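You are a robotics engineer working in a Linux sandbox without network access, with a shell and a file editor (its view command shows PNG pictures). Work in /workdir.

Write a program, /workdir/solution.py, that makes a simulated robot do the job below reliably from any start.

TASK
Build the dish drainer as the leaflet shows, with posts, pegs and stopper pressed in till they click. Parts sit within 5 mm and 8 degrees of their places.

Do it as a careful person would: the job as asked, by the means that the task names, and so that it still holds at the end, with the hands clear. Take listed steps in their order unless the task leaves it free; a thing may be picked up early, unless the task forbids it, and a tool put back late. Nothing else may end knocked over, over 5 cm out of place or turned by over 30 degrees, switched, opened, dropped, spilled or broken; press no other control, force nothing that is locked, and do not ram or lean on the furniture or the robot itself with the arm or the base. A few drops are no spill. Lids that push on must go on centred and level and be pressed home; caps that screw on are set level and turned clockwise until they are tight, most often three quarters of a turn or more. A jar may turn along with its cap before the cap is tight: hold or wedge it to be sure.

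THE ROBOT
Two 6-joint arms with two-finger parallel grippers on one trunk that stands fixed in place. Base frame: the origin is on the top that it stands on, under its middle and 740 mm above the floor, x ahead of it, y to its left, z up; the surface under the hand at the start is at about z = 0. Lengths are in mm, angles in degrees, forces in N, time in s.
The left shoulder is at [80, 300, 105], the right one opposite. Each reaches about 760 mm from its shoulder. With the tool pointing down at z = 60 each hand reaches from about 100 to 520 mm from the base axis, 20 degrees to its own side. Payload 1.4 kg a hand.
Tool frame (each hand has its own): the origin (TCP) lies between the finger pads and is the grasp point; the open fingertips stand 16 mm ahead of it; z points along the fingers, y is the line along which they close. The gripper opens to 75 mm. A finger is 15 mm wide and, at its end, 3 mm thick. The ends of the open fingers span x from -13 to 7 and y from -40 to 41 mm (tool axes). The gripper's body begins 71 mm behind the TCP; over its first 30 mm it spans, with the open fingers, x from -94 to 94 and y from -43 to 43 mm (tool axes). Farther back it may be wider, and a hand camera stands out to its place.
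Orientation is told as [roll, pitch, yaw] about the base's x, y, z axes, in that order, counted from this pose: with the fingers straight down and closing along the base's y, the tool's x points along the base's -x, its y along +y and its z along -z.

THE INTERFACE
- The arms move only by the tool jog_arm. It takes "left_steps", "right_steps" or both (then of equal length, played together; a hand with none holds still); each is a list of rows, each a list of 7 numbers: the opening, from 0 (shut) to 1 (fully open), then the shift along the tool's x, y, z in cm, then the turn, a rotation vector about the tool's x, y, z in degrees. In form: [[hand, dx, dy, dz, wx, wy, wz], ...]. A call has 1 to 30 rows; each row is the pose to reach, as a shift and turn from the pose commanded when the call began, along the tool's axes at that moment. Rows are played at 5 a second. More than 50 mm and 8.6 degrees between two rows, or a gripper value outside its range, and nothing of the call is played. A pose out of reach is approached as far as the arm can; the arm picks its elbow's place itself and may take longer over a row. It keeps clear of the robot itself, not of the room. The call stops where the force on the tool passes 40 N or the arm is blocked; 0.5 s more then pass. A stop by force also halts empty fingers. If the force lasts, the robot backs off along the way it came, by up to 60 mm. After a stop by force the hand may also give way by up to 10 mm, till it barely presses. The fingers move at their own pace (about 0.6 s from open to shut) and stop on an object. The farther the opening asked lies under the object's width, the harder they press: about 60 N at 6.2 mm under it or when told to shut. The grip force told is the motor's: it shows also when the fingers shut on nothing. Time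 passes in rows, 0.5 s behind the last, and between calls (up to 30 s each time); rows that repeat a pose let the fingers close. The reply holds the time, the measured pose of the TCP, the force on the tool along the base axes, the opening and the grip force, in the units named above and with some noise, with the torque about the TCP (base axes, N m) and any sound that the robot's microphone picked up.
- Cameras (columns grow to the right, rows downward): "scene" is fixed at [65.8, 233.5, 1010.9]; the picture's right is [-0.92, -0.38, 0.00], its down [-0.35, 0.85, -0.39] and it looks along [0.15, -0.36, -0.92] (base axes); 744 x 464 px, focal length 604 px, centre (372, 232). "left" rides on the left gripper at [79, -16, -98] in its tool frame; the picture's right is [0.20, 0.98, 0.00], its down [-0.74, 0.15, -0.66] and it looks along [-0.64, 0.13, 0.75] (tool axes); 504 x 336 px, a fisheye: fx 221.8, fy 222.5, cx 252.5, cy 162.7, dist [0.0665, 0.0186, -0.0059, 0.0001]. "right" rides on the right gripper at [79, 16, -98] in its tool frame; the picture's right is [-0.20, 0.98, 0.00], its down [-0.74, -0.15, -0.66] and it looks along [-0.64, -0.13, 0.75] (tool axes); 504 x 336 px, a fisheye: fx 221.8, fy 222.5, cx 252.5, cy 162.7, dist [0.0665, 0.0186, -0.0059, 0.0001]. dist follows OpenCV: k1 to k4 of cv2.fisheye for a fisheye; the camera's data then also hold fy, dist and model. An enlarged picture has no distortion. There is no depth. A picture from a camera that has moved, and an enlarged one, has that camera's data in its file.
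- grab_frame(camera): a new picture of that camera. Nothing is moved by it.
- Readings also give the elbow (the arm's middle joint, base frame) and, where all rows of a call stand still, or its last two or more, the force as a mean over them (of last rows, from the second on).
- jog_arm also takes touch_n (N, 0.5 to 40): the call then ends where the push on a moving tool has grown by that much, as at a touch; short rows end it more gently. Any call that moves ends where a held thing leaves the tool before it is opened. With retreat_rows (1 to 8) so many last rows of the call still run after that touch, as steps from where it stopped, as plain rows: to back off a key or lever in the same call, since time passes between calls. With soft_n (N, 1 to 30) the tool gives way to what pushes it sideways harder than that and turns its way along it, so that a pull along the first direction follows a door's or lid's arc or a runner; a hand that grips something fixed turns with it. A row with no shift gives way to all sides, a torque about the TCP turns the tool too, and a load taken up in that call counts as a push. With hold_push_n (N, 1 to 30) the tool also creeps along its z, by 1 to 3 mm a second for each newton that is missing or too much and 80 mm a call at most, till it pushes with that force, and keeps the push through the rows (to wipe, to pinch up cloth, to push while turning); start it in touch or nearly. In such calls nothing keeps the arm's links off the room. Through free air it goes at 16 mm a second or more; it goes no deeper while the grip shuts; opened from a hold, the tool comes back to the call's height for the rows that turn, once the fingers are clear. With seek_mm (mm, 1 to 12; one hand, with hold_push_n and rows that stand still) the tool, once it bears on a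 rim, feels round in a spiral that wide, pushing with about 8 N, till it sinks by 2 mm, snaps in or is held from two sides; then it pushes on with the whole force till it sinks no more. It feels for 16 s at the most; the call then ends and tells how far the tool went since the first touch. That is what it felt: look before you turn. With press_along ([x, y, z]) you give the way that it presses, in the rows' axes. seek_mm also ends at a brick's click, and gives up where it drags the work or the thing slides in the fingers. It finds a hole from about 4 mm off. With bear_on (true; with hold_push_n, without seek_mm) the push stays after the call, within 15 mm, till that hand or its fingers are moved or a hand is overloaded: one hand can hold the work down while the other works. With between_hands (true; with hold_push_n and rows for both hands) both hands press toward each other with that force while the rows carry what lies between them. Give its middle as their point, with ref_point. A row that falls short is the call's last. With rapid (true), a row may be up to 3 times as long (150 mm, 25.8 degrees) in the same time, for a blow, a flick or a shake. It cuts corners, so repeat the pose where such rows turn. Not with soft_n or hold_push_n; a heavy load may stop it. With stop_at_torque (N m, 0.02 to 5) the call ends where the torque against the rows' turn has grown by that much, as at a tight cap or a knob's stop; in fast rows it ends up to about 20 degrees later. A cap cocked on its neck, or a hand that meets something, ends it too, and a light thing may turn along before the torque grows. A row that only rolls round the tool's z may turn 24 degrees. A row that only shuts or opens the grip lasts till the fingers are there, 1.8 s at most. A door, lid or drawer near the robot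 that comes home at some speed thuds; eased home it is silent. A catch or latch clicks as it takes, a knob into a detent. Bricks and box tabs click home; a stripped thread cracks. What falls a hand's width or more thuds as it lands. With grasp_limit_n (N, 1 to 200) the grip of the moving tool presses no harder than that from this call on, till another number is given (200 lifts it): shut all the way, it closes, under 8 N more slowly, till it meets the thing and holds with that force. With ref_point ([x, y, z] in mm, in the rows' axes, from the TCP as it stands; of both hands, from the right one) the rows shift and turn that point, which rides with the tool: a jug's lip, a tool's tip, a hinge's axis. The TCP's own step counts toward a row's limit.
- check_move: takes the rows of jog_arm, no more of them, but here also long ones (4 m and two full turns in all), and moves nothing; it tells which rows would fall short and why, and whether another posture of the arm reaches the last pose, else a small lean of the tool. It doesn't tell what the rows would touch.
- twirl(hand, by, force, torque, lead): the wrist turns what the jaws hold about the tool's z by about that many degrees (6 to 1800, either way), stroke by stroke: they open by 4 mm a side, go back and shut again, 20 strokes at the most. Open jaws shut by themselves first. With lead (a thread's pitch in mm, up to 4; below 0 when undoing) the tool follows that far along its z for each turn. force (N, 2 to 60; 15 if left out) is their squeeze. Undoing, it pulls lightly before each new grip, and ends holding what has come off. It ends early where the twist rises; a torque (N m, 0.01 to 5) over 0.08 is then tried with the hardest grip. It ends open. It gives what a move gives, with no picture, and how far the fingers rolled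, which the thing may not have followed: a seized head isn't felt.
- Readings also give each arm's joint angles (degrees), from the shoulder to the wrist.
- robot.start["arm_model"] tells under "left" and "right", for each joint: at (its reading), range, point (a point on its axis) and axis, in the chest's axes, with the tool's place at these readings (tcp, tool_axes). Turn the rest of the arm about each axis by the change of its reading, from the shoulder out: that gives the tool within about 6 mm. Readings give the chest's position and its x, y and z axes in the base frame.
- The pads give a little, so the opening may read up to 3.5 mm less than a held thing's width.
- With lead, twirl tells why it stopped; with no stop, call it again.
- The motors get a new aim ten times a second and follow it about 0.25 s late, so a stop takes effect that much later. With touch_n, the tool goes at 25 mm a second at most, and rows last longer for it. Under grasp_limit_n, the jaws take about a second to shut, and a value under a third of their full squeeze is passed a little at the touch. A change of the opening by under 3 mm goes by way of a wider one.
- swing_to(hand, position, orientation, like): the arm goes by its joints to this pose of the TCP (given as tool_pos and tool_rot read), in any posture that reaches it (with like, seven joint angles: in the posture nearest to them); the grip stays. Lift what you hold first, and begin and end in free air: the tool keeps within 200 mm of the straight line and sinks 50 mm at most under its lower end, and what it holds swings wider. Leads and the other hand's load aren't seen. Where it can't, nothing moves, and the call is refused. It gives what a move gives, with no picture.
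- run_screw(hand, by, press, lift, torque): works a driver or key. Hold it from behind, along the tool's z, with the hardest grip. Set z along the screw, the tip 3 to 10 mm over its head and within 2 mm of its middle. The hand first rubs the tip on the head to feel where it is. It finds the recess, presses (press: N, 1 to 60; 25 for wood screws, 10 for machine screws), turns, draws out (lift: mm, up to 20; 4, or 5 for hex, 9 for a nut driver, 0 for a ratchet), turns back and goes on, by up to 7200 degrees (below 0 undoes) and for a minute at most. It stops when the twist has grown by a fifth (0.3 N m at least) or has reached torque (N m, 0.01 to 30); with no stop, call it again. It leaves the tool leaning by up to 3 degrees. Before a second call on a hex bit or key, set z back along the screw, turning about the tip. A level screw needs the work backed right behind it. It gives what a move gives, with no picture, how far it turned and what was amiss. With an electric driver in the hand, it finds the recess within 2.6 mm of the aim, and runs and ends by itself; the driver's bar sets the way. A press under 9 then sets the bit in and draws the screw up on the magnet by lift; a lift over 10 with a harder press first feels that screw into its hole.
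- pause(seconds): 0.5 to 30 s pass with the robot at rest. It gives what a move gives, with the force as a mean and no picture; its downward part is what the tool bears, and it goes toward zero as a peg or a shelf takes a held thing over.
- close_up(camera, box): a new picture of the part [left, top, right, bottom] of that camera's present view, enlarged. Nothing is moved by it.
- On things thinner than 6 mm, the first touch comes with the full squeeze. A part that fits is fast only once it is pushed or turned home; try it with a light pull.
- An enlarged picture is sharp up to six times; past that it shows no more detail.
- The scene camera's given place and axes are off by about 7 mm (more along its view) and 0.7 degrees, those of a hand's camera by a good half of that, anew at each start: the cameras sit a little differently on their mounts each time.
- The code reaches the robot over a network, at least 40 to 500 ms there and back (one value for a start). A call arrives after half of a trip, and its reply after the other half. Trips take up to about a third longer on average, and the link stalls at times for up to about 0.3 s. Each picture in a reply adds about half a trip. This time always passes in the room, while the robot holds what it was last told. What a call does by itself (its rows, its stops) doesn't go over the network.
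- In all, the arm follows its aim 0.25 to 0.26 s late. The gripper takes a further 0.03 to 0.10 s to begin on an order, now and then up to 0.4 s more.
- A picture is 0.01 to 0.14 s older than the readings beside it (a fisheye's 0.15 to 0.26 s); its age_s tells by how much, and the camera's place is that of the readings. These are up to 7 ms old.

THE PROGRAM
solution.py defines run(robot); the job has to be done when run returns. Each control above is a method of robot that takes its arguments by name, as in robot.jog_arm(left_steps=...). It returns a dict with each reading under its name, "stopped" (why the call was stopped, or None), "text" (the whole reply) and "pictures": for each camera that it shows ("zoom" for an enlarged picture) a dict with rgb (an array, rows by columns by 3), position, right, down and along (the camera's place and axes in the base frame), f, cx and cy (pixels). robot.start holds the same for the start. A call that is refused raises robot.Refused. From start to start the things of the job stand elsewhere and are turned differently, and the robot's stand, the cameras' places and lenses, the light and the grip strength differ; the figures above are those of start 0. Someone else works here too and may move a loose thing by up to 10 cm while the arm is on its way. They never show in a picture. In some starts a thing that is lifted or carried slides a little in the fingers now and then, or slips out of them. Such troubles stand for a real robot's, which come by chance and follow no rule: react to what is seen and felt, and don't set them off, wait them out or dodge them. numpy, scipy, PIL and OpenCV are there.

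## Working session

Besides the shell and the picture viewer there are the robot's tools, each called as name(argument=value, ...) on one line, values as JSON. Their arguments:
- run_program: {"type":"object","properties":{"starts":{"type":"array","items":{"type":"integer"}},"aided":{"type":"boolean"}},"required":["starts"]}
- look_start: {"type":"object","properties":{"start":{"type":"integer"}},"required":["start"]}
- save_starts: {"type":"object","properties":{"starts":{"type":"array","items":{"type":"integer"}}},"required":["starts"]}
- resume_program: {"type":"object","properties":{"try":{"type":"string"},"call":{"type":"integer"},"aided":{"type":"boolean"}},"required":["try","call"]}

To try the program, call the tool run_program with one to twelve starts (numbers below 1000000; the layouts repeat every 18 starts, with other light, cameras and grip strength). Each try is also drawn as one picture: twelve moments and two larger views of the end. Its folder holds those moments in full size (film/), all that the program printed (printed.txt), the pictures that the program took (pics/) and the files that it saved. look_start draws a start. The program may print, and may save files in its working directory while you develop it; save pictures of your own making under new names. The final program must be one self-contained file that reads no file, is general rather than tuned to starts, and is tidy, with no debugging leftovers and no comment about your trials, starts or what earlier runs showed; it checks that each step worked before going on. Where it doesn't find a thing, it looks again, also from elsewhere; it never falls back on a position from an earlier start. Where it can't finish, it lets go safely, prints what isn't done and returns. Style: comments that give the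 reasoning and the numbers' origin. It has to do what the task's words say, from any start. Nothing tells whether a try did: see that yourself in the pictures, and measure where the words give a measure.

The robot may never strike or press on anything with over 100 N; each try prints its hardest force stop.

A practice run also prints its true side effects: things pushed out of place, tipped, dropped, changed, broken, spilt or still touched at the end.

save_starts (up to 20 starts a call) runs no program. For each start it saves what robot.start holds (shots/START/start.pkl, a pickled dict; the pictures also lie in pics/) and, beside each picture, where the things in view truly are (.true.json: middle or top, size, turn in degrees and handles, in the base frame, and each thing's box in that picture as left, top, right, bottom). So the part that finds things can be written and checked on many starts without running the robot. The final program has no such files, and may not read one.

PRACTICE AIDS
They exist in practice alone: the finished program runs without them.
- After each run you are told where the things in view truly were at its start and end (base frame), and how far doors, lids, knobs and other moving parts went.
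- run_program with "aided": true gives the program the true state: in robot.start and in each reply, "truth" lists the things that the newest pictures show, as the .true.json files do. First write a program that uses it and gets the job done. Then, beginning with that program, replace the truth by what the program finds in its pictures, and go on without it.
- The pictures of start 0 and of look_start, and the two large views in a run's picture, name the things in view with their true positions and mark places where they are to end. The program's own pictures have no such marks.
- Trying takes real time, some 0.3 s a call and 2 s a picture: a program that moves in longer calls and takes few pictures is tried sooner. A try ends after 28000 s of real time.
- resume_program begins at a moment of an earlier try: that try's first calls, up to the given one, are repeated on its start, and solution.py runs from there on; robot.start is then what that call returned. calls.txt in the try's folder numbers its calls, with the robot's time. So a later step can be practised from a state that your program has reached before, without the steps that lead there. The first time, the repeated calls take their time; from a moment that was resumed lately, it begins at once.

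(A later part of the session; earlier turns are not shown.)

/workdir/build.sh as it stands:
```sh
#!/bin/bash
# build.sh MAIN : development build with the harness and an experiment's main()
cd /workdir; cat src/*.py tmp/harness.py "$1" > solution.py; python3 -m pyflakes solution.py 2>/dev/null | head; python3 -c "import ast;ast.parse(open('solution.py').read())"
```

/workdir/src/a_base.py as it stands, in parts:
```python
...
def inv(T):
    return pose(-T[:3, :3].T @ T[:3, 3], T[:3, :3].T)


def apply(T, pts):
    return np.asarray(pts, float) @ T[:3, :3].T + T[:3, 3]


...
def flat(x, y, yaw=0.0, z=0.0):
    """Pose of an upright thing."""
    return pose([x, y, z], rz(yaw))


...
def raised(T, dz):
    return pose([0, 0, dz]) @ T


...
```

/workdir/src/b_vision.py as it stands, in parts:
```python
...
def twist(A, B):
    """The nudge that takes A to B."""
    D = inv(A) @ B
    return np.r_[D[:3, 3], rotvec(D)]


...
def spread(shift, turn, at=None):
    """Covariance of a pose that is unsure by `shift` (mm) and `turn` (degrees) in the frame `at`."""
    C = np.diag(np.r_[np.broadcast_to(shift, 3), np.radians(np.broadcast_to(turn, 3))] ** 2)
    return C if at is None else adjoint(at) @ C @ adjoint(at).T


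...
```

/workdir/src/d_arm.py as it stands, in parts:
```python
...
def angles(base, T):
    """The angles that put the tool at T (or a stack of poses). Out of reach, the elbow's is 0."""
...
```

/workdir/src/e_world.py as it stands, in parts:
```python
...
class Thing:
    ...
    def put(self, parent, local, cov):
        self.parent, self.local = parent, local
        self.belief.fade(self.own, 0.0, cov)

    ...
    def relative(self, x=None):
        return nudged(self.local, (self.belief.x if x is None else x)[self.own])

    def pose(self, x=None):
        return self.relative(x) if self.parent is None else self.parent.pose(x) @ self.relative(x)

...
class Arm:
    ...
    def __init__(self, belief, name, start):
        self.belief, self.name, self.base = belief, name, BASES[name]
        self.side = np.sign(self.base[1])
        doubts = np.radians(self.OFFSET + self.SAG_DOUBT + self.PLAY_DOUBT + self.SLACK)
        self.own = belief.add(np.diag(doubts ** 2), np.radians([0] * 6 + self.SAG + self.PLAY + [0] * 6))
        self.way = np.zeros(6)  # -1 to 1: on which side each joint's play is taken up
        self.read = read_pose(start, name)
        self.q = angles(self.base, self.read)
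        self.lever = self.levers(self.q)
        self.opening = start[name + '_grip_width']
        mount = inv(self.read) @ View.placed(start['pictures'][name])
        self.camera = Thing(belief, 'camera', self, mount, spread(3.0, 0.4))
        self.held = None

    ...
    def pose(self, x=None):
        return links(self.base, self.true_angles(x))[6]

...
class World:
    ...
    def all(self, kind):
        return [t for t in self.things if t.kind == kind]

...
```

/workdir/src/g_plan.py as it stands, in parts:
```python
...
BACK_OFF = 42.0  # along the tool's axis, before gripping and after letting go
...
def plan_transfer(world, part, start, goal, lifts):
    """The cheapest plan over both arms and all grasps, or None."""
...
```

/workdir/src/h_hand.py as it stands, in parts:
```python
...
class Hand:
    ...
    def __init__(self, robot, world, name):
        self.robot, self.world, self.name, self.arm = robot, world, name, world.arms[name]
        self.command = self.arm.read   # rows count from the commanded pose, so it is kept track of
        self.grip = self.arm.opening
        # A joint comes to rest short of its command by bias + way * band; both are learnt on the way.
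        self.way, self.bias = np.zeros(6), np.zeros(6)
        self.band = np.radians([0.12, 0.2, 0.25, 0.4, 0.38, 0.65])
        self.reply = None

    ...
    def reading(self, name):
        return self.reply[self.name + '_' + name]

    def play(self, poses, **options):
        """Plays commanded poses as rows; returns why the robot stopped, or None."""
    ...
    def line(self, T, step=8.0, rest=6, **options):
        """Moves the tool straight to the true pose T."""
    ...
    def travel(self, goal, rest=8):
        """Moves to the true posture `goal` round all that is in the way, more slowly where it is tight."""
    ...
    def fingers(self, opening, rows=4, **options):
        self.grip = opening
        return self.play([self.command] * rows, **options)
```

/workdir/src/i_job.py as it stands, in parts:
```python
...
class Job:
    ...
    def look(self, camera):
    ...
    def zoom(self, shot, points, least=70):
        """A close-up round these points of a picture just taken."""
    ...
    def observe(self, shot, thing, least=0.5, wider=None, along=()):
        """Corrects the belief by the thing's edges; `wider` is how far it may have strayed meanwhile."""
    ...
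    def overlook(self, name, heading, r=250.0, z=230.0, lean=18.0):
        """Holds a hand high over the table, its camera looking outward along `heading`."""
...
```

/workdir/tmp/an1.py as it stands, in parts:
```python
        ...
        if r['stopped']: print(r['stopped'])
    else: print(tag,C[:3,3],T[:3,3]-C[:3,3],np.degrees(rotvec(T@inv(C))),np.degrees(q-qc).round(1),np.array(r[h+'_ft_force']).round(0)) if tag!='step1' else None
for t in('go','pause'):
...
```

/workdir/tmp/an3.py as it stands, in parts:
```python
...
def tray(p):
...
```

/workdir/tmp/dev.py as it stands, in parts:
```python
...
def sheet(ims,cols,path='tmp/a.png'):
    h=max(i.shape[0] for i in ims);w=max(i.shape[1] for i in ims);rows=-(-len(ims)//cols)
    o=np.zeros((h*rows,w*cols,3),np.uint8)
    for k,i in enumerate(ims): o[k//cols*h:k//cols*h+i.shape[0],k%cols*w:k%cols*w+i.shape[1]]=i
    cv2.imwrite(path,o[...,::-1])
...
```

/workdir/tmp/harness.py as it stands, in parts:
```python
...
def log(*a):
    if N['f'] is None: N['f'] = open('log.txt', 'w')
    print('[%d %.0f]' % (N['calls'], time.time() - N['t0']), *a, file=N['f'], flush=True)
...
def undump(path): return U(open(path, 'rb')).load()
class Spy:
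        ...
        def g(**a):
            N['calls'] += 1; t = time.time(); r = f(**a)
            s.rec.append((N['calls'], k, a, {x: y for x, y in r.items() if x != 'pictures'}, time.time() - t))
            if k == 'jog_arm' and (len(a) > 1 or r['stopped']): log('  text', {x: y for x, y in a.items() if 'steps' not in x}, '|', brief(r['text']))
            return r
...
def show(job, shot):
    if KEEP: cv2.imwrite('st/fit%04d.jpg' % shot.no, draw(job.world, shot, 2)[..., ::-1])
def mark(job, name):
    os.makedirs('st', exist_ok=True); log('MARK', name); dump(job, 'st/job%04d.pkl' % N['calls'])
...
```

```bash
cd /workdir && grep -v " try " runs/008_start5/log.txt | tail -42; ls runs/008_start5/st; cat tmp/pre.py; sed -n 1,200p tmp/dev.py | head -120
```

```text
[11 37]    lag [ 0.2  -0.29  0.19 -0.03 -0.17  0.21] [-1.  1. -1.  1.  1. -1.] band [0.03 0.14 0.2  0.37 0.22 0.6 ] bias [-0.   -0.16  0.09 -0.05  0.13  0.1 ]
[12 39]   see right tray 0.83 485 [ 0.96 -3.89 -2.71 -0.33 -0.44  0.29] [ 358.95 -253.99   -0.02] True
[12 39]   see right holder 0.64 142 [-0.52 -0.31 -0.94 -0.08  0.01  0.03] [382.83  36.92   0.  ] True
[12 39]   see right short rail 1.0 53 [-0.14 -0.11 -0.14 -0.01  0.04 -0.07] [332.55 -49.88  -0.03] True
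[12 39]   see right short rail 1.0 55 [-0.15 -0.2  -0.21 -0.02  0.03 -0.1 ] [342.79 -11.33  -0.04] True
[13 45]   see scene tray 0.77 381 [-0.22 -0.19  0.15 -0.01  0.    0.  ] [ 359.1  -253.38    0.03] True
[13 45]   see scene holder 0.71 32 [ 0.25 -1.19 -0.02  0.07  0.1   0.17] [382.44  36.77   0.11] True
[13 45]   see scene long rail 1.0 106 [-0.04 -0.01  0.02  0.01  0.01  0.01] [ 206.71 -240.82    0.  ] True
[13 45]   see scene short rail 1.0 53 [ 0.12  0.01  0.04 -0.    0.05  0.02] [332.5  -50.    -0.02] True
[13 45]   see scene short rail 1.0 36 [ 0.08 -0.16  0.09  0.01  0.04  0.04] [342.6  -11.7    0.01] True
[13 48]   wall -642.0 0.023 150
[13 48]   route 1 0.0 40.0 [40. 40.]
[14 53]    lag [ 0.21  0.01 -0.08 -0.08 -0.55 -0.96] [-1.  1. -1.  1.  1.  1.] band [0.07 0.15 0.2  0.41 0.14 0.36] bias [ 0.1   0.11 -0.17  0.02 -0.05  0.  ]
[15 54]   see left holder 0.69 184 [ -2.7   -0.02 -10.41  -0.99   2.99   3.2 ] [383.62  35.87   0.1 ] True
[15 54]   see left short rail 0.99 67 [-0.56  0.23 -0.01  0.1   0.14 -0.04] [333.52 -50.99  -0.04] True
[15 54]   see left short rail 0.98 41 [-0.08  0.02  0.    0.01  0.02  0.02] [343.86 -12.7    0.01] True
[16 58]   see scene tray 0.76 386 [-0.21 -0.15  0.11  0.01 -0.02  0.  ] [ 359.47 -254.52   -0.08] True
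[16 58]   see scene holder 0.74 40 [ 0.01 -0.14  0.01  0.01  0.03  0.04] [384.02  35.42   0.13] True
[16 58]   see scene long rail 1.0 106 [-0.02 -0.01  0.03  0.    0.    0.  ] [ 207.02 -241.26    0.  ] True
[16 58]   see scene short rail 1.0 54 [ 0.09  0.03 -0.01 -0.01  0.03  0.01] [333.63 -51.06  -0.05] True
[16 58]   see scene short rail 1.0 36 [ 0.02 -0.01  0.04  0.    0.02  0.01] [343.93 -12.8    0.02] True
[16 61]   wall -642.0 0.023 148
[16 61]   route 1 0.0 40.0 [40. 40.]
[17 65]    lag [-0.13  0.26 -0.27 -0.   -0.55 -0.05] [-1. -1.  1. -1.  1. -1.] band [0.06 0.07 0.14 0.37 0.08 0.61] bias [-0.06 -0.04 -0.04 -0.06 -0.12  0.07]
[19 69]   see scene tray 0.75 379 [-0.15 -0.12  0.08  0.01 -0.02  0.  ] [ 359.51 -254.58   -0.09] True
[19 69]   see scene holder 0.73 37 [ 0.02 -0.08 -0.02  0.    0.01  0.02] [384.06  35.33   0.13] True
[19 69]   see scene long rail 1.0 106 [-0.02 -0.01  0.01  0.    0.   -0.  ] [ 207.03 -241.25    0.  ] True
[19 69]   see scene long rail 1.0 114 [-0.04 -0.   -0.   -0.01 -0.01  0.01] [ 148.98 -152.53    0.  ] True
[19 69]   see scene short rail 1.0 54 [ 0.08  0.02 -0.01 -0.01  0.02  0.  ] [333.7  -51.09  -0.05] True
[19 69]   see scene short rail 1.0 36 [ 0.02 -0.01  0.03 -0.    0.01  0.01] [343.97 -12.84   0.02] True
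[19 70]   wall -642.0 0.022 149
[19 70] missing ['rack', 'cup', 'cup', 'stopper'] -642.0 [array([261.34, 160.81, 125.  ]), array([337.3 , 159.47, 125.  ])]
[19 70] MARK surveyed
[21 75] [[0.2031, -0.7394, -0.6419, 78.2587], [0.9792, 0.1536, 0.1329, -16.2605], [0.0003, -0.6555, 0.7552, -97.3692], [0.0, 0.0, 0.0, 1.0]] [[0.2028, -0.7389, -0.6426, 78.4612], [0.9792, 0.1535, 0.1326, -16.4913], [0.0007, -0.6561, 0.7546, -97.5374], [0.0, 0.0, 0.0, 1.0]]
[23 79] [[-0.2016, -0.7391, -0.6427, 78.6996], [0.9795, -0.1516, -0.1329, 15.6411], [0.0008, -0.6563, 0.7545, -97.6836], [0.0, 0.0, 0.0, 1.0]] [[-0.2024, -0.7397, -0.6417, 78.3108], [0.9793, -0.1521, -0.1336, 15.6542], [0.0012, -0.6555, 0.7552, -97.6802], [0.0, 0.0, 0.0, 1.0]]
[23 79] tray [ 359.53 -254.61   -0.09] -86.91575705476464
[23 79] leaflet [ 485.47 -265.25    0.  ] -1.4723520587355035
[23 79] holder [384.09  35.3    0.13] -1.214404970241504
[23 79] long rail [ 207.03 -241.27    0.  ] -86.85535363527227
[23 79] long rail [ 148.98 -152.53    0.  ] 85.02021393607517
[23 79] short rail [333.72 -51.11  -0.06] 1.3854896352684216
[23 79] short rail [343.97 -12.84   0.02] -0.507780100249218
fit0009.jpg
fit0010.jpg
fit0012.jpg
fit0013.jpg
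fit0015.jpg
fit0016.jpg
fit0018.jpg
fit0019.jpg
job0019.pkl
shot0009.pkl
shot0010.pkl
shot0012.pkl
shot0013.pkl
shot0015.pkl
shot0016.pkl
shot0018.pkl
shot0019.pkl
import glob
exec(''.join(open(f).read() for f in sorted(glob.glob('/workdir/src/*.py')))+open('/workdir/tmp/dev.py').read())
def truth(i):
    seen={}
    for c in ['scene','left','right']:
        for t in json.load(open(f'/workdir/shots/{i}/pics/000_{c}.true.json'))['things']: seen[(t['name'],tuple(t['centre']))]=t
    return list(seen.values())
def start(i): return pickle.load(open(f'/workdir/shots/{i}/start.pkl','rb'))
import pickle,os,sys,glob,json
np.set_printoptions(precision=2,suppress=True,linewidth=200)
def overlay(view,body,T,others=(),blocked=None,s=2,img=None,col=None):
    X,tan,kind=edge_points(view,body,T,others,blocked)
    if img is None: img=cv2.resize(view.rgb,None,fx=s,fy=s,interpolation=cv2.INTER_CUBIC)
    if len(X)==0: return img
    uv,n=edge_pixels(view,T,X,tan); off,p=find_edges(view,uv,n,kind,2)
    for a,o,pp in zip(uv,off,p):
        c=col or ((0,255,0) if abs(o)<0.9 and pp>0.03 else (255,0,0))
        cv2.circle(img,tuple(np.round(((a+0.5)*s-0.5)*16).astype(int)),12,c,-1,cv2.LINE_AA,4)
    return img
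def sheet(ims,cols,path='tmp/a.png'):
    h=max(i.shape[0] for i in ims);w=max(i.shape[1] for i in ims);rows=-(-len(ims)//cols)
    o=np.zeros((h*rows,w*cols,3),np.uint8)
    for k,i in enumerate(ims): o[k//cols*h:k//cols*h+i.shape[0],k%cols*w:k%cols*w+i.shape[1]]=i
    cv2.imwrite(path,o[...,::-1])
from scipy.spatial import cKDTree
def fit_params(build,P,free,obs,iters=(6,5,4,3,2,2,2),stiff=0.05,verbose=True):
    """obs: list of dict(view,T,blocked,others?,cov?)"""
    P00=dict(P);P=dict(P)
    for reach in iters:
        cache={}
        H=np.eye(len(free))*stiff; g=np.array([P00[k]-P[k] for k in free],float)*stiff; keep=[]; hits=[]
        for o in obs:
            key=o.get('key')
            if key not in cache:
                a=() if key is None else (key,)
                cache[key]=build(P,*a),[build({**P,k:P[k]+0.2},*a) for k in free]
            B,Bs=cache[key]
            v=o['view'];T=o['T']; px=max(v.f[0]/450,1.0) if v.dist is None else 1.0
            X,tan,kind=edge_points(v,B,T,o.get('others',()),o.get('blocked'),most=3000)
            if len(X)<10: continue
            uv,n=edge_pixels(v,T,X,tan); off,pw=find_edges(v,uv,n,kind,reach*px)
            J=np.einsum('ni,nij->nj',n,pixel_rates(v,T,X))
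            def dist(Bk):
                X2,t2,k2=edge_points(v,Bk,T,(),None,spacing=0.8,most=10**6)
                u2,n2=edge_pixels(v,T,X2,t2)
                d,i=cKDTree(np.c_[u2,n2*4]).query(np.c_[uv,n*4])
                return ((u2[i]-uv)*n2[i]).sum(1),d
            d0,_=dist(B); D=[dist(Bk) for Bk in Bs]
            K=np.stack([(d-d0)/0.2 for d,_ in D],1); bad=np.max([e for _,e in D],0)>2.5*px+0.5
            w=soft(pw,0.015,0.07)/(1+(off/(0.4*reach*px))**2)**2/px**2*~bad*o.get('w',1)
            c=o.get('cov',spread(30,10)); hold=np.linalg.inv(c+1e-12*np.eye(6)); back=twist(T,o.get('prior',T))
            A=np.linalg.inv(J.T@(J*w[:,None])+hold); Bm=J.T@(K*w[:,None]); b=J.T@(w*off)+hold@back
            H+=K.T@(K*w[:,None])-Bm.T@A@Bm; g+=K.T@(w*off)-Bm.T@A@b; keep.append((o,A,Bm,b))
            hits.append([(np.abs(off)<0.9*px).mean(),np.sqrt((w*off**2).sum()/w.sum())/px])
        dp=np.linalg.solve(H,g)
        for o,A,Bm,b in keep: o['T']=nudged(o['T'],A@(b-Bm@dp))
        for k,d in zip(free,dp): P[k]+=d
        if verbose: print(reach,np.mean(hits,0),np.abs(dp).max())
    sd=np.sqrt(np.diag(np.linalg.inv(H)))
    print(' '.join('%s=%.2f(%.2f)'%(k,P[k],s) for k,s in zip(free,sd)))
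    return P
def log(*a): print(*a)
def draw(world,shot,s=1):
    im=cv2.resize(np.ascontiguousarray(shot.view.rgb),None,fx=s,fy=s,interpolation=cv2.INTER_CUBIC); back=inv(shot.pose())
    for t in world.known():
        T=back@t.pose()
        if T[2,3]>10: overlay(shot.view,Body(t.shape),T,world.hiding(shot,T,extent(t.shape),[t]),shot.blocked,s,im)
    for j in world.jars:
        cv2.polylines(im,[(shot.pixels(ring(28,j[2],at=j[:2]))*s).astype(np.int32)],True,(255,255,0))
    if world.wall: cv2.polylines(im,[(shot.pixels(np.linspace([-100,world.wall,0],[650,world.wall,0],20))*s).astype(np.int32)],False,(255,255,0))
    return im
```

```bash
cd /workdir && python3 -c "
import cv2,glob,numpy as np
fs=sorted(glob.glob('runs/008_start5/st/fit*.jpg'))
print(fs)
ims=[cv2.resize(cv2.imread(f),(744,480)) for f in fs]
while len(ims)%3: ims.append(ims[0]*0)
cv2.imwrite('tmp/a.png',np.vstack([np.hstack(ims[i:i+3]) for i in range(0,len(ims),3)]))
"; cat runs/008_start5/printed.txt | tail -40
```

```text
['runs/008_start5/st/fit0009.jpg', 'runs/008_start5/st/fit0010.jpg', 'runs/008_start5/st/fit0012.jpg', 'runs/008_start5/st/fit0013.jpg', 'runs/008_start5/st/fit0015.jpg', 'runs/008_start5/st/fit0016.jpg', 'runs/008_start5/st/fit0018.jpg', 'runs/008_start5/st/fit0019.jpg']
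```

View /workdir/tmp/a.png

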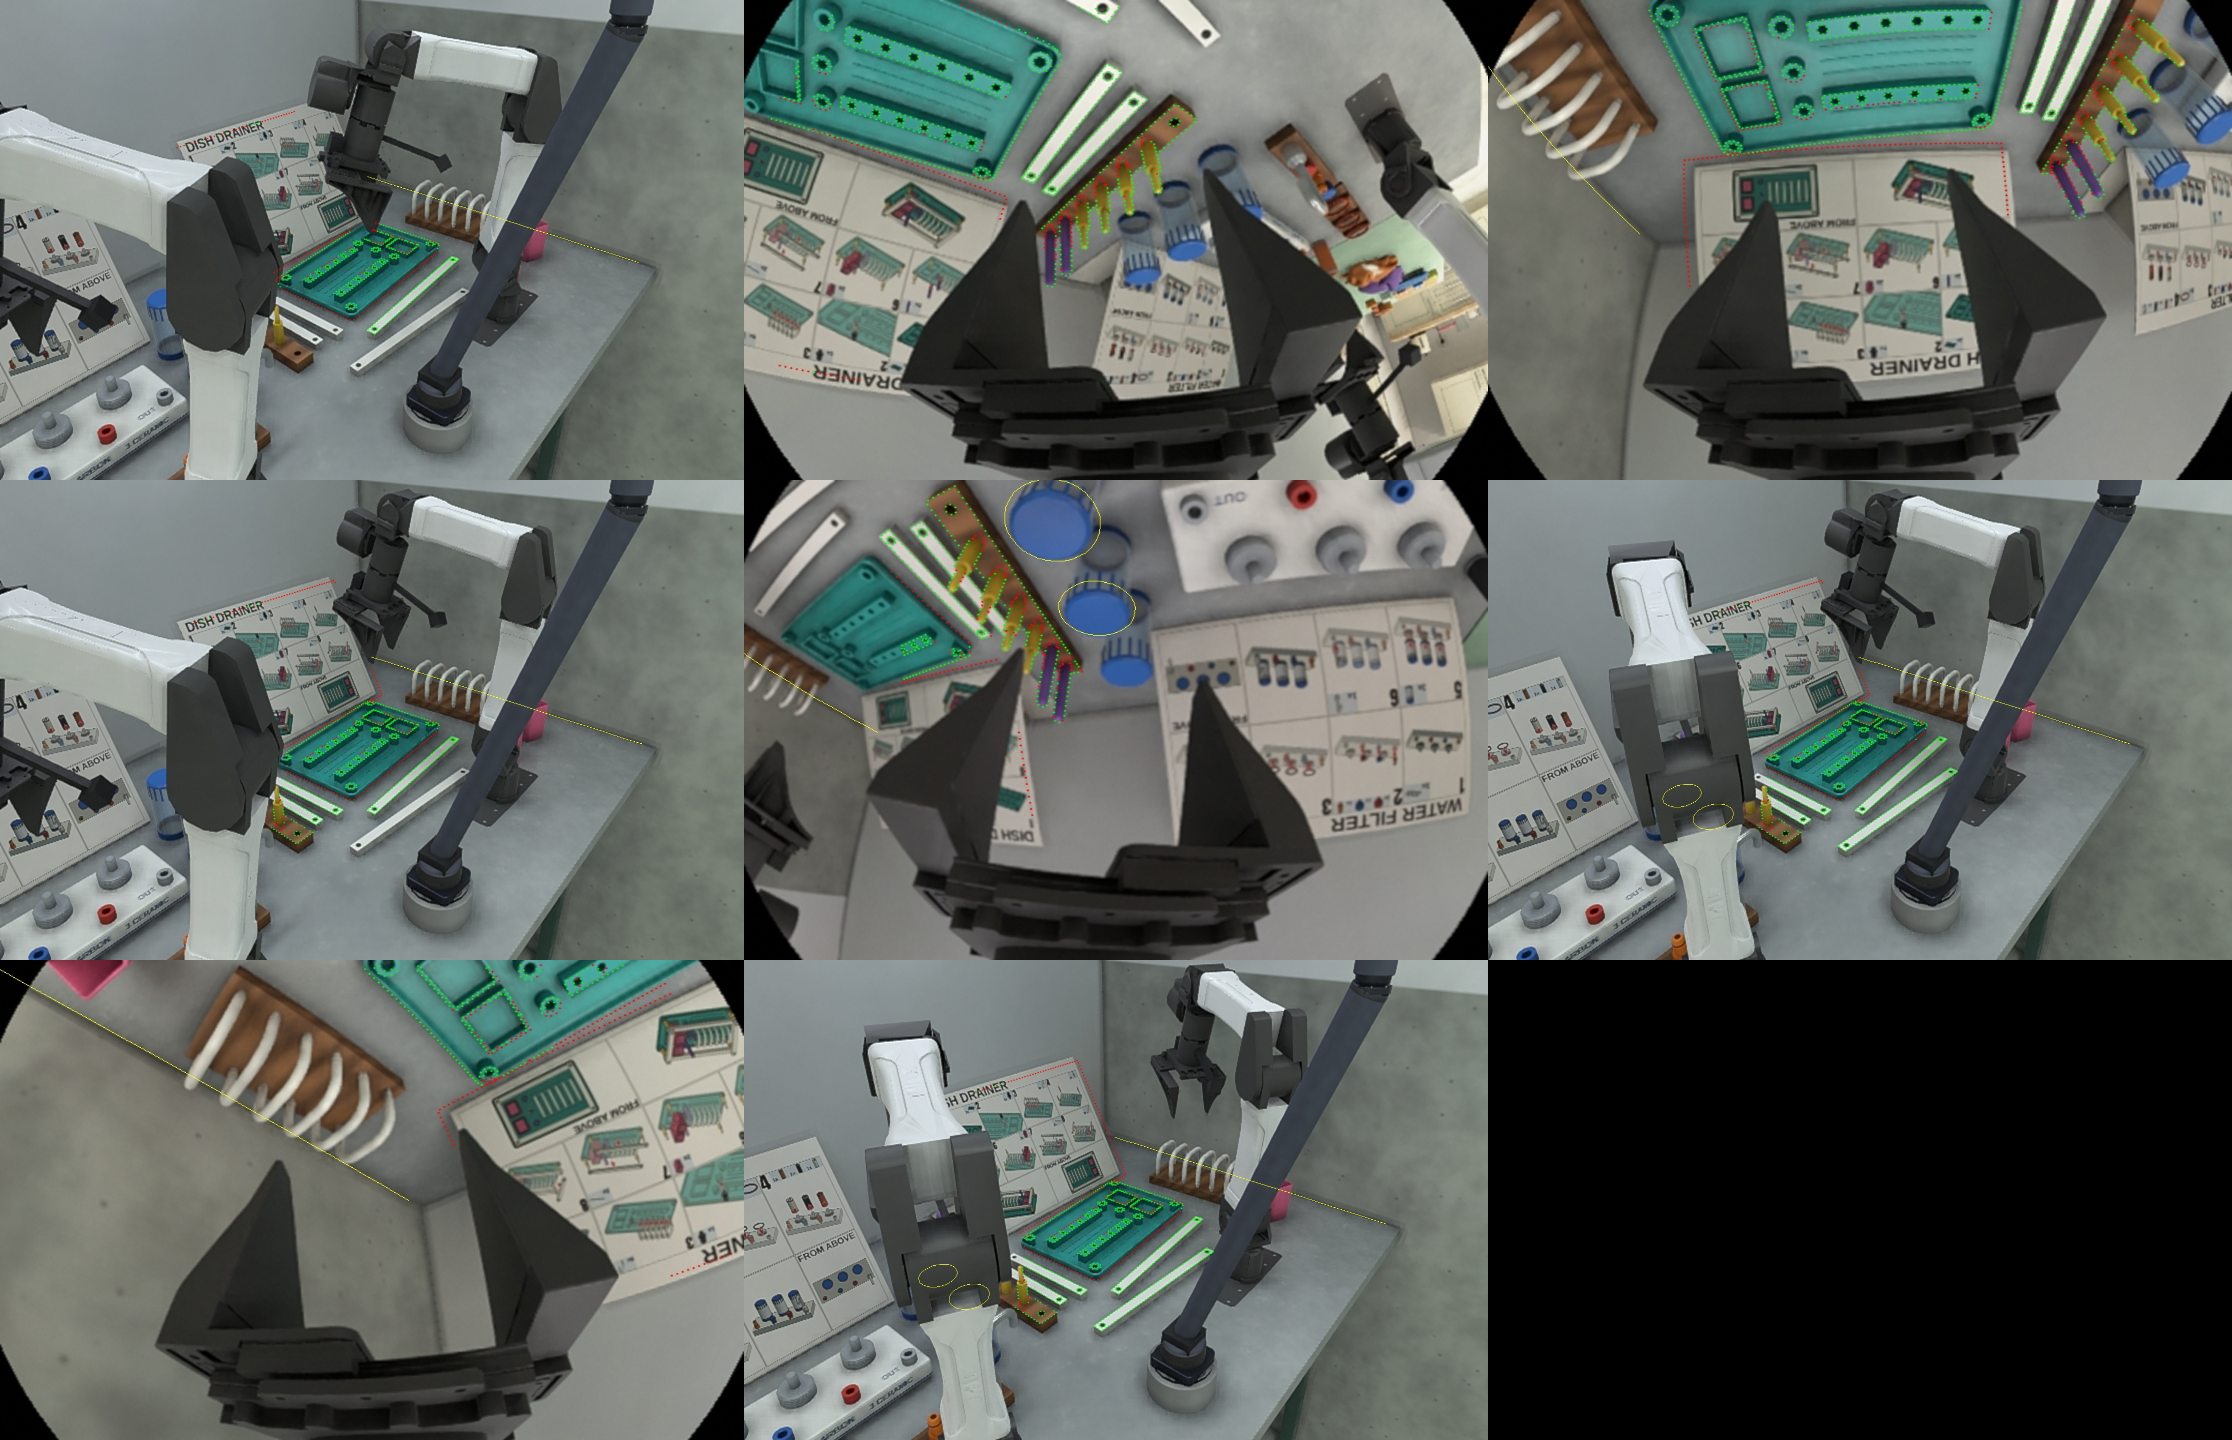

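```bash
cd /workdir && sed -i 's|self.grip = self.arm.opening$|self.grip = 75.0|' src/h_hand.py && cat > tmp/m2.py <<'EOF'
def true_of(r, name):
    return [(np.round(t['centre'],1).tolist(), t.get('turn'), t.get('tilt')) for t in r['truth'] if name in t['name']] if isinstance(r['truth'], list) else r['truth']
def main(robot):
    job=undump('/workdir/runs/008_start5/st/job0019.pkl'); w=job.world
    for h in job.hands.values(): h.grip=75.0
    part=w.all('post')[0]
    goal=lambda: w.tray.pose()@flat(-143,-83,z=7)
    t=time.time(); plan=plan_transfer(w,part,part.pose(),goal(),(26,26)); g=plan.grasp
    log('plan',plan.arm.name,plan.cost,g.G,time.time()-t)
    hand=job.hands[plan.arm.name]; arm=hand.arm; name=arm.name
    S=inv(part.pose())@plan.start; S2=inv(goal())@plan.goal
    at=lambda: part.pose()@S@g.G
    back=pose((0,0,-BACK_OFF))
    job.overlook('left' if name=='right' else 'right', 25 if name=='right' else -30)
    hand.grip=g.opening
    hand.travel(angles(arm.base,at()@back))
    for k in range(2):
        shot=job.look(name); job.observe(shot,w.holder); job.observe(shot,part); show(job,shot)
        log('pre err',twist(arm.pose(),at()@back)*[1,1,1,57,57,57])
        hand.line(at()@back)
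        log('pre err',twist(arm.pose(),at()@back)*[1,1,1,57,57,57])
    hand.line(at(),5)
    log('at err',twist(arm.pose(),at())*[1,1,1,57,57,57], hand.reading('ft_force'))
    shot=job.look(name); job.observe(shot,w.holder); job.observe(shot,part); show(job,shot)
    log('at err',twist(arm.pose(),at())*[1,1,1,57,57,57])
    hand.fingers(0,6)
    log('closed',hand.reading('grip_width'),hand.reading('grasp_force'),hand.reading('ft_force'),twist(arm.pose(),at())*[1,1,1,57,57,57])
    rel=inv(arm.pose())@part.pose()@S
    part.put(arm,rel,spread((1.5,1,1.5),(1.5,3,2),inv(rel)@np.eye(4))); arm.held=part
    hand.line(raised(arm.pose(),26),5)
    log('lifted',hand.reading('grip_width'),hand.reading('ft_force'))
    shot=job.look(name); job.observe(shot,part); job.observe(shot,w.holder); show(job,shot)
    z=job.zoom(shot,apply(part.pose(),np.vstack(part.shape.pieces))); job.observe(z,part); show(job,z)
    log('rel',twist(inv(g.G),part.relative())*[1,1,1,57,57,57])
    tgt=lambda dz: raised(goal()@S2,dz)@inv(part.relative())
    hand.travel(angles(arm.base,tgt(34)))
    job.S2=S2; job.name=name
    mark(job,'over')
    for dz in (24,20,18,18):
        shot=job.look(name); job.observe(shot,part); job.observe(shot,w.tray); show(job,shot)
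        log('tip',twist(goal()@S2,part.pose())*[1,1,1,57,57,57])
        hand.line(tgt(dz),4)
        log('tip',twist(goal()@S2,part.pose())*[1,1,1,57,57,57], hand.reading('ft_force'))
    mark(job,'hover')
    down=(arm.pose()[:3,:3].T@[0,0,-1]).tolist()
    hand.play([hand.command]*10,hold_push_n=20,press_along=down,seek_mm=3)
    log('tip',twist(goal()@S2,part.pose())*[1,1,1,57,57,57], hand.reading('ft_force'),hand.reply['text'])
    shot=job.look(name); job.observe(shot,part,wider=spread(3,3)); job.observe(shot,w.tray); show(job,shot)
    log('tip',twist(goal()@S2,part.pose())*[1,1,1,57,57,57])
    mark(job,'pressed')
EOF
./build.sh tmp/m2.py; cat runs/008_start5/calls.txt | tail -8
```

```text
16 46.9 s grab_frame
17 53.4 s jog_arm
18 53.6 s grab_frame
19 54.1 s grab_frame
20 59.5 s pause
21 59.6 s grab_frame
22 63.4 s pause
23 63.6 s grab_frame
```

resume_program(try="008_start5", call=19, aided=true)

```text
start 5: the program ran to its end; ended at 103 s after 24 calls; force stops 0; side effects: dr post0 is still touched; picture: runs/009_start5/film.png
truly, at the start (base frame, mm): drip tray middle [363.0, -258.0, 11.0], turned -87.0 degrees; plate hoop middle [259.0, -548.0, 47.0], turned 4.0 degrees; plate hoop middle [295.0, -545.0, 47.0], turned 4.0 degrees; plate hoop middle [331.0, -542.0, 47.0], turned 4.0 degrees; plate hoop middle [367.0, -540.0, 47.0], turned 4.0 degrees; plate hoop middle [403.0, -537.0, 47.0], turned 4.0 degrees; cutlery cup middle [109.0, -523.0, 40.0], turned -21.0 degrees; long rail middle [151.0, -157.0, 7.0], turned 85.0 degrees; short rail middle [336.0, -54.0, 7.0], turned 2.0 degrees; long rail middle [210.0, -245.0, 7.0], turned -86.0 degrees; short rail middle [346.0, -16.0, 7.0], turned 0.0 degrees; corner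 post middle [298.0, 33.0, 50.0], turned 89.0 degrees; corner post middle [342.0, 33.0, 50.0], turned 89.0 degrees; corner post middle [386.0, 32.0, 50.0], turned 89.0 degrees; corner post middle [430.0, 32.0, 50.0], turned 89.0 degrees; glass peg middle [474.0, 31.0, 60.0], turned 89.0 degrees
truly, at the end (base frame, mm): drip tray middle [363.0, -258.0, 11.0], turned -87.0 degrees; plate hoop middle [223.0, -551.0, 47.0], turned 4.0 degrees; plate hoop middle [259.0, -548.0, 47.0], turned 4.0 degrees; plate hoop middle [295.0, -545.0, 47.0], turned 4.0 degrees; plate hoop middle [331.0, -542.0, 47.0], turned 4.0 degrees; plate hoop middle [367.0, -540.0, 47.0], turned 4.0 degrees; plate hoop middle [403.0, -537.0, 47.0], turned 4.0 degrees; cutlery cup middle [109.0, -419.0, 40.0], turned 40.0 degrees; cutlery cup middle [109.0, -523.0, 40.0], turned -21.0 degrees; long rail middle [151.0, -157.0, 7.0], turned 85.0 degrees; short rail middle [336.0, -54.0, 7.0], turned 2.0 degrees; long rail middle [210.0, -245.0, 7.0], turned -86.0 degrees; short rail middle [346.0, -16.0, 7.0], turned 0.0 degrees; corner post middle [271.0, -120.0, 50.0], turned 47.0 degrees; corner post middle [342.0, 33.0, 50.0], turned 89.0 degrees; corner post middle [386.0, 32.0, 50.0], turned 89.0 degrees
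```

```bash
cd /workdir && cat runs/009_start5/log.txt; cat runs/009_start5/calls.txt | tail -26; cat > tmp/sheet.py <<'EOF'
import cv2,glob,numpy as np,sys
# sheet.py RUN [cols] [first] [last] [width]
run=glob.glob('/workdir/runs/%s*'%sys.argv[1])[0]; a=[int(v) for v in sys.argv[2:]]+[3,0,99999,660][len(sys.argv)-2:]
fs=[f for f in sorted(glob.glob(run+'/st/fit*.jpg')) if a[1]<=int(f[-8:-4])<=a[2]]
W=a[3];H=W*2//3;ims=[]
for f in fs:
    i=cv2.imread(f); s=min(W/i.shape[1],H/i.shape[0]); i=cv2.resize(i,None,fx=s,fy=s,interpolation=cv2.INTER_AREA)
    o=np.zeros((H,W,3),np.uint8); o[:i.shape[0],:i.shape[1]]=i[:H,:W]; cv2.putText(o,f[-8:-4],(4,18),0,0.6,(0,255,255),2); ims.append(o)
while len(ims)%a[0]: ims.append(ims[0]*0)
cv2.imwrite('/workdir/tmp/a.png',np.vstack([np.hstack(ims[i:i+a[0]]) for i in range(0,len(ims),a[0])]))
print(len(fs))
EOF
python3 tmp/sheet.py 009
```

```text
[0 44] plan left 0.3781516847233014 [[-0.94  0.    0.34  0.  ]
 [ 0.    1.    0.    0.  ]
 [-0.34  0.   -0.94 44.  ]
 [ 0.    0.    0.    1.  ]] 0.17672967910766602
[0 44]   route 1 0.0 40.0 [40. 40.]
[1 46]    lag [ 0.08 -0.08  0.31 -0.01 -0.1  -0.07] [-1.  1. -1. -0. -1. -0.] band [0.04 0.05 0.06 0.37 0.11 0.61] bias [-0.03 -0.07  0.1  -0.06 -0.17  0.07]
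[1 46]   route 3 0.0 21.9 [25.48 21.9 ]
[2 50]    lag [ 0.06 -0.   -0.13 -0.01 -0.21  0.  ] [-1.  1.  1. -1. -1. -1.] band [0.06 0.14 0.16 0.41 0.19 0.36] bias [ 0.13  0.11 -0.23  0.01 -0.15  0.  ]
[3 52]   see left holder 0.95 63 [ 3.35  1.32  5.05  0.07 -0.06 -0.22] [387.82  31.25   0.16] True
[3 52]   see left post 0.51 26 [ 0.29 -0.06  0.2   0.44  0.41  0.03] [300.2   33.97   7.43] True
[3 52] pre err [-6.61  2.2  -3.97 -0.34  0.2   0.33]
[4 54]    lag [-0.18  0.   -0.02  0.32 -0.01 -0.13] [ 1.  1. -1.  1. -0.  1.] band [0.03 0.15 0.17 0.49 0.19 0.33] bias [ 0.05  0.11 -0.24  0.16 -0.15 -0.06]
[4 54] pre err [ 1.57 -0.37 -0.4  -0.1   0.25  0.1 ]
[5 56]   see left holder 1.0 74 [ 0.62  0.07  0.77 -0.02 -0.03 -0.08] [388.23  30.84   0.16] True
[5 56]   see left post 0.54 28 [ 0.15 -0.02  0.07 -0.09  0.18  0.01] [300.61  33.67   7.45] True
[5 56] pre err [ 0.8   0.25 -0.92  0.06  0.3   0.13]
[6 57]    lag [-0.08 -0.31  0.59 -0.53  0.22 -0.08] [ 1.  0. -1.  1.  1.  1.] band [0.03 0.15 0.03 0.36 0.24 0.31] bias [ 0.01  0.11  0.02 -0.08 -0.05 -0.09]
[6 57] pre err [ 1.16 -0.59  0.53  0.29 -0.13 -0.05]
[7 61]    lag [ 0.   -0.09 -0.03  0.08  0.25  0.33] [ 1.  1.  1. -1.  1.  1.] band [0.03 0.12 0.03 0.34 0.31 0.4 ] bias [ 0.01  0.07  0.01 -0.04  0.06  0.06]
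[7 61] at err [ 0.25 -0.32 -0.67  0.22  0.09  0.32] [0.4, -0.3, 1.2]
[8 62]   see left holder 0.9 57 [ 0.43 -0.21  0.42 -0.03 -0.02 -0.01] [388.43  30.61   0.16] True
[8 62]   see left post 0.53 33 [ 0.09 -0.1  -0.01 -0.03  0.14  0.01] [300.84  33.44   7.42] True
[8 62] at err [-0.29 -0.62 -1.01  0.34  0.09  0.28]
[9 65] closed 14.5 58.8 [-1.4, 3.2, -0.1] [-0.32 -0.54 -0.97  0.3   0.06  0.21]
[10 71]    lag [-0.07 -0.22 -0.14 -0.05 -0.24 -0.11] [ 0. -1. -1.  1.  0.  0.] band [0.03 0.18 0.06 0.33 0.31 0.4 ] bias [ 0.01 -0.03 -0.05 -0.07  0.06  0.06]
[10 71] lifted 14.5 [0.5, -0.4, -1.8]
[11 72]   see left post 0.64 27 [ 0.09  0.87 -0.45  0.63 -0.31 -0.24] [300.31  35.03  30.97] True
[11 72]   see left holder 0.94 64 [ 0.22 -0.45  0.48 -0.06 -0.04 -0.06] [388.45  30.57   0.16] True
[12 74]   see left post 0.6 87 [ 0.5   0.04 -0.61 -0.39 -0.3   0.46] [300.65  35.19  30.  ] True
[12 74] rel [ 0.53  0.14  0.02  0.04 -0.56 -0.09]
[12 75]   route 3 0.0 8.6 [ 8.65 16.05]
[14 88]    lag [ 0.07 -0.05  0.17  0.14 -0.14 -0.03] [ 1.  1. -1.  1. -1.  1.] band [0.05 0.16 0.03 0.36 0.34 0.39] bias [ 0.04 -0.05  0.02 -0.   -0.    0.05]
[14 88] MARK over
[15 90]   see left post 0.77 33 [ 0.05  0.02 -0.02  0.    0.02 -0.1 ] [ 272.76 -120.57   41.89] True
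[15 90]   see left tray 0.72 273 [ 0.36 -0.21 -1.82 -0.38 -0.05 -0.34] [ 360.23 -258.47   -0.11] True
[15 91] tip [ 1.24 -0.32 36.09  0.2  -0.42  0.2 ]
[16 94]    lag [ 0.02  0.08 -0.15 -0.01  0.03  0.02] [ 1.  1.  1. -1.  1.  1.] band [0.05 0.18 0.03 0.37 0.35 0.39] bias [ 0.05 -0.02 -0.04 -0.01  0.01  0.05]
[16 94] tip [-0.82 -0.1  23.78  0.03  0.1  -0.01] [0.3, 0.3, 1.5]
[17 96]   see left post 0.79 34 [ 0.07  0.    0.01  0.03  0.   -0.15] [ 271.27 -118.32   30.95] True
[17 96]   see left tray 0.67 228 [ 0.54 -0.09  0.02 -0.1  -0.14 -0.06] [ 360.19 -258.16   -0.11] True
[17 96] tip [-1.06  0.56 23.94  0.12  0.15 -0.12]
[18 99]    lag [-0.02 -0.13  0.59 -0.6   0.02 -0.19] [ 0.  1.  1. -1.  1. -1.] band [0.05 0.15 0.17 0.51 0.35 0.44] bias [ 0.05 -0.08  0.21 -0.26  0.02 -0.03]
[18 99] tip [-0.31  0.31 21.54  0.07  0.16 -0.08] [-0.7, 0.2, 1.0]
[19 100]   see left post 0.77 33 [ 0.06  0.01  0.01  0.02  0.02 -0.13] [ 271.49 -117.97   28.6 ] True
[19 100]   see left tray 0.66 221 [-0.16 -0.09 -0.51 -0.08 -0.02  0.  ] [ 360.2  -258.04   -0.11] True
[19 101] tip [-0.44  0.76 21.73  0.13  0.17 -0.18]
[20 104]    lag [ 0.06 -0.03  0.02 -0.12  0.08  0.2 ] [-1. -1.  1. -1.  1. -1.] band [0.04 0.16 0.18 0.54 0.37 0.39] bias [ 0.08 -0.09  0.22 -0.32  0.06  0.06]
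[20 104] tip [-0.68 -0.53 17.89 -0.01  0.13  0.13] [-0.2, -0.3, -0.8]
[21 106]   see left post 0.79 33 [ 0.06  0.03  0.03  0.03  0.03 -0.13] [ 270.36 -118.59   25.06] True
[21 106]   see left tray 0.65 212 [ 1.   -0.62  0.85  0.04 -0.09 -0.17] [ 360.16 -257.97   -0.11] True
[21 106] tip [-1.06  0.03 17.49  0.    0.28  0.16]
[22 109]    lag [-0.07 -0.08 -0.21  0.32 -0.01  0.13] [-0. -1.  1. -1.  0.  1.] band [0.04 0.18 0.12 0.46 0.37 0.42] bias [ 0.08 -0.13  0.13 -0.17  0.06  0.12]
[22 109] tip [ 0.33 -0.16 16.66 -0.04 -0.04  0.08] [2.4, -3.1, -0.2]
[22 109] MARK hover
[23 115]   text {'hold_push_n': 20, 'press_along': [0.33105779252180306, 0.0030201482405963504, 0.94360564682244], 'seek_mm': 3} | the left tool went since the first touch: [0.0, -0.3, -0.7] / heard: snap / stopped in row 10 (left hand): it sank and bears again, or is held from two sides; the commanded pose is now the measured one
[23 115]   STOP stopped in row 10 (left hand): it sank and bears again, or is held from two sides; the commanded pose is now the measured one
[23 115] tip [ 0.17 -1.11 -0.31 -0.31 -0.46 -0.14] [-2.2, 5.7, 2.2] t: 102.6
left_tool_pos: [273.3, -110.1, 48.6]
left_tool_rot: [-2.9, -17.7, -53.0]
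left_ft_force: [-2.2, 5.7, 2.2]
left_mean force: [0.7, -0.47, 7.45]
left_wrist_torque: [-0.05, -0.07, 0.05]
left_grip_width: 14.5
left_grasp_force: 58.8
left_joint angles: [61.6, 37.0, 0.0, 72.5, 52.6, 89.8, 8.2]
left_elbow: [144.9, 144.2, 317.0]
right_tool_pos: [274.8, -432.5, 232.0]
right_tool_rot: [-2.9, -18.4, -27.3]
right_ft_force: [-0.1, -0.2, -0.1]
right_mean force: [0.05, 0.29, 0.04]
right_wrist_torque: [-0.03, -0.01, -0.01]
right_grip_width: 74.9
right_grasp_force: 0.0
right_joint angles: [-29.9, -6.7, 0.0, 85.5, 82.8, 92.0, -2.5]
right_elbow: [50.8, -295.4, 366.6]
left joints allow a turn about the tool's z of: [130.0, -110.0]
the left tool went since the first touch: [0.0, -0.3, -0.7]
chest position: [0.0, 0.0, 104.9]
chest axes: [[1.0, 0.0, 0.0], [0.0, 1.0, 0.0], [0.0, 0.0, 1.0]]
heard: snap
stopped in row 10 (left hand): it sank and bears again, or is held from two sides; the commanded pose is now the measured one
[24 117]   see left post 0.52 22 [ 0.04  0.02 -0.02  0.02  0.04 -0.09] [ 270.24 -119.56    6.87] True
[24 117]   see left tray 0.56 160 [-0.34  0.5  -1.24 -0.18  0.06  0.05] [ 360.17 -257.81   -0.12] True
[24 118] tip [ 0.4  -1.49  0.53 -0.25 -0.51 -0.31]
[24 118] MARK pressed
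18 53.6 s grab_frame
19 54.1 s grab_frame
20 56.9 s jog_arm
21 63.0 s jog_arm
22 63.2 s grab_frame
23 65.8 s jog_arm
24 66.0 s grab_frame
25 68.3 s jog_arm
26 72.0 s jog_arm
27 72.2 s grab_frame
28 74.5 s jog_arm
29 77.6 s jog_arm
30 77.8 s grab_frame
31 78.2 s close_up
32 85.6 s jog_arm
33 88.1 s jog_arm
34 88.3 s grab_frame
35 91.4 s jog_arm
36 91.5 s grab_frame
37 94.1 s jog_arm
38 94.2 s grab_frame
39 96.5 s jog_arm
40 96.7 s grab_frame
41 99.0 s jog_arm
42 102.6 s jog_arm
43 102.8 s grab_frame
10
```

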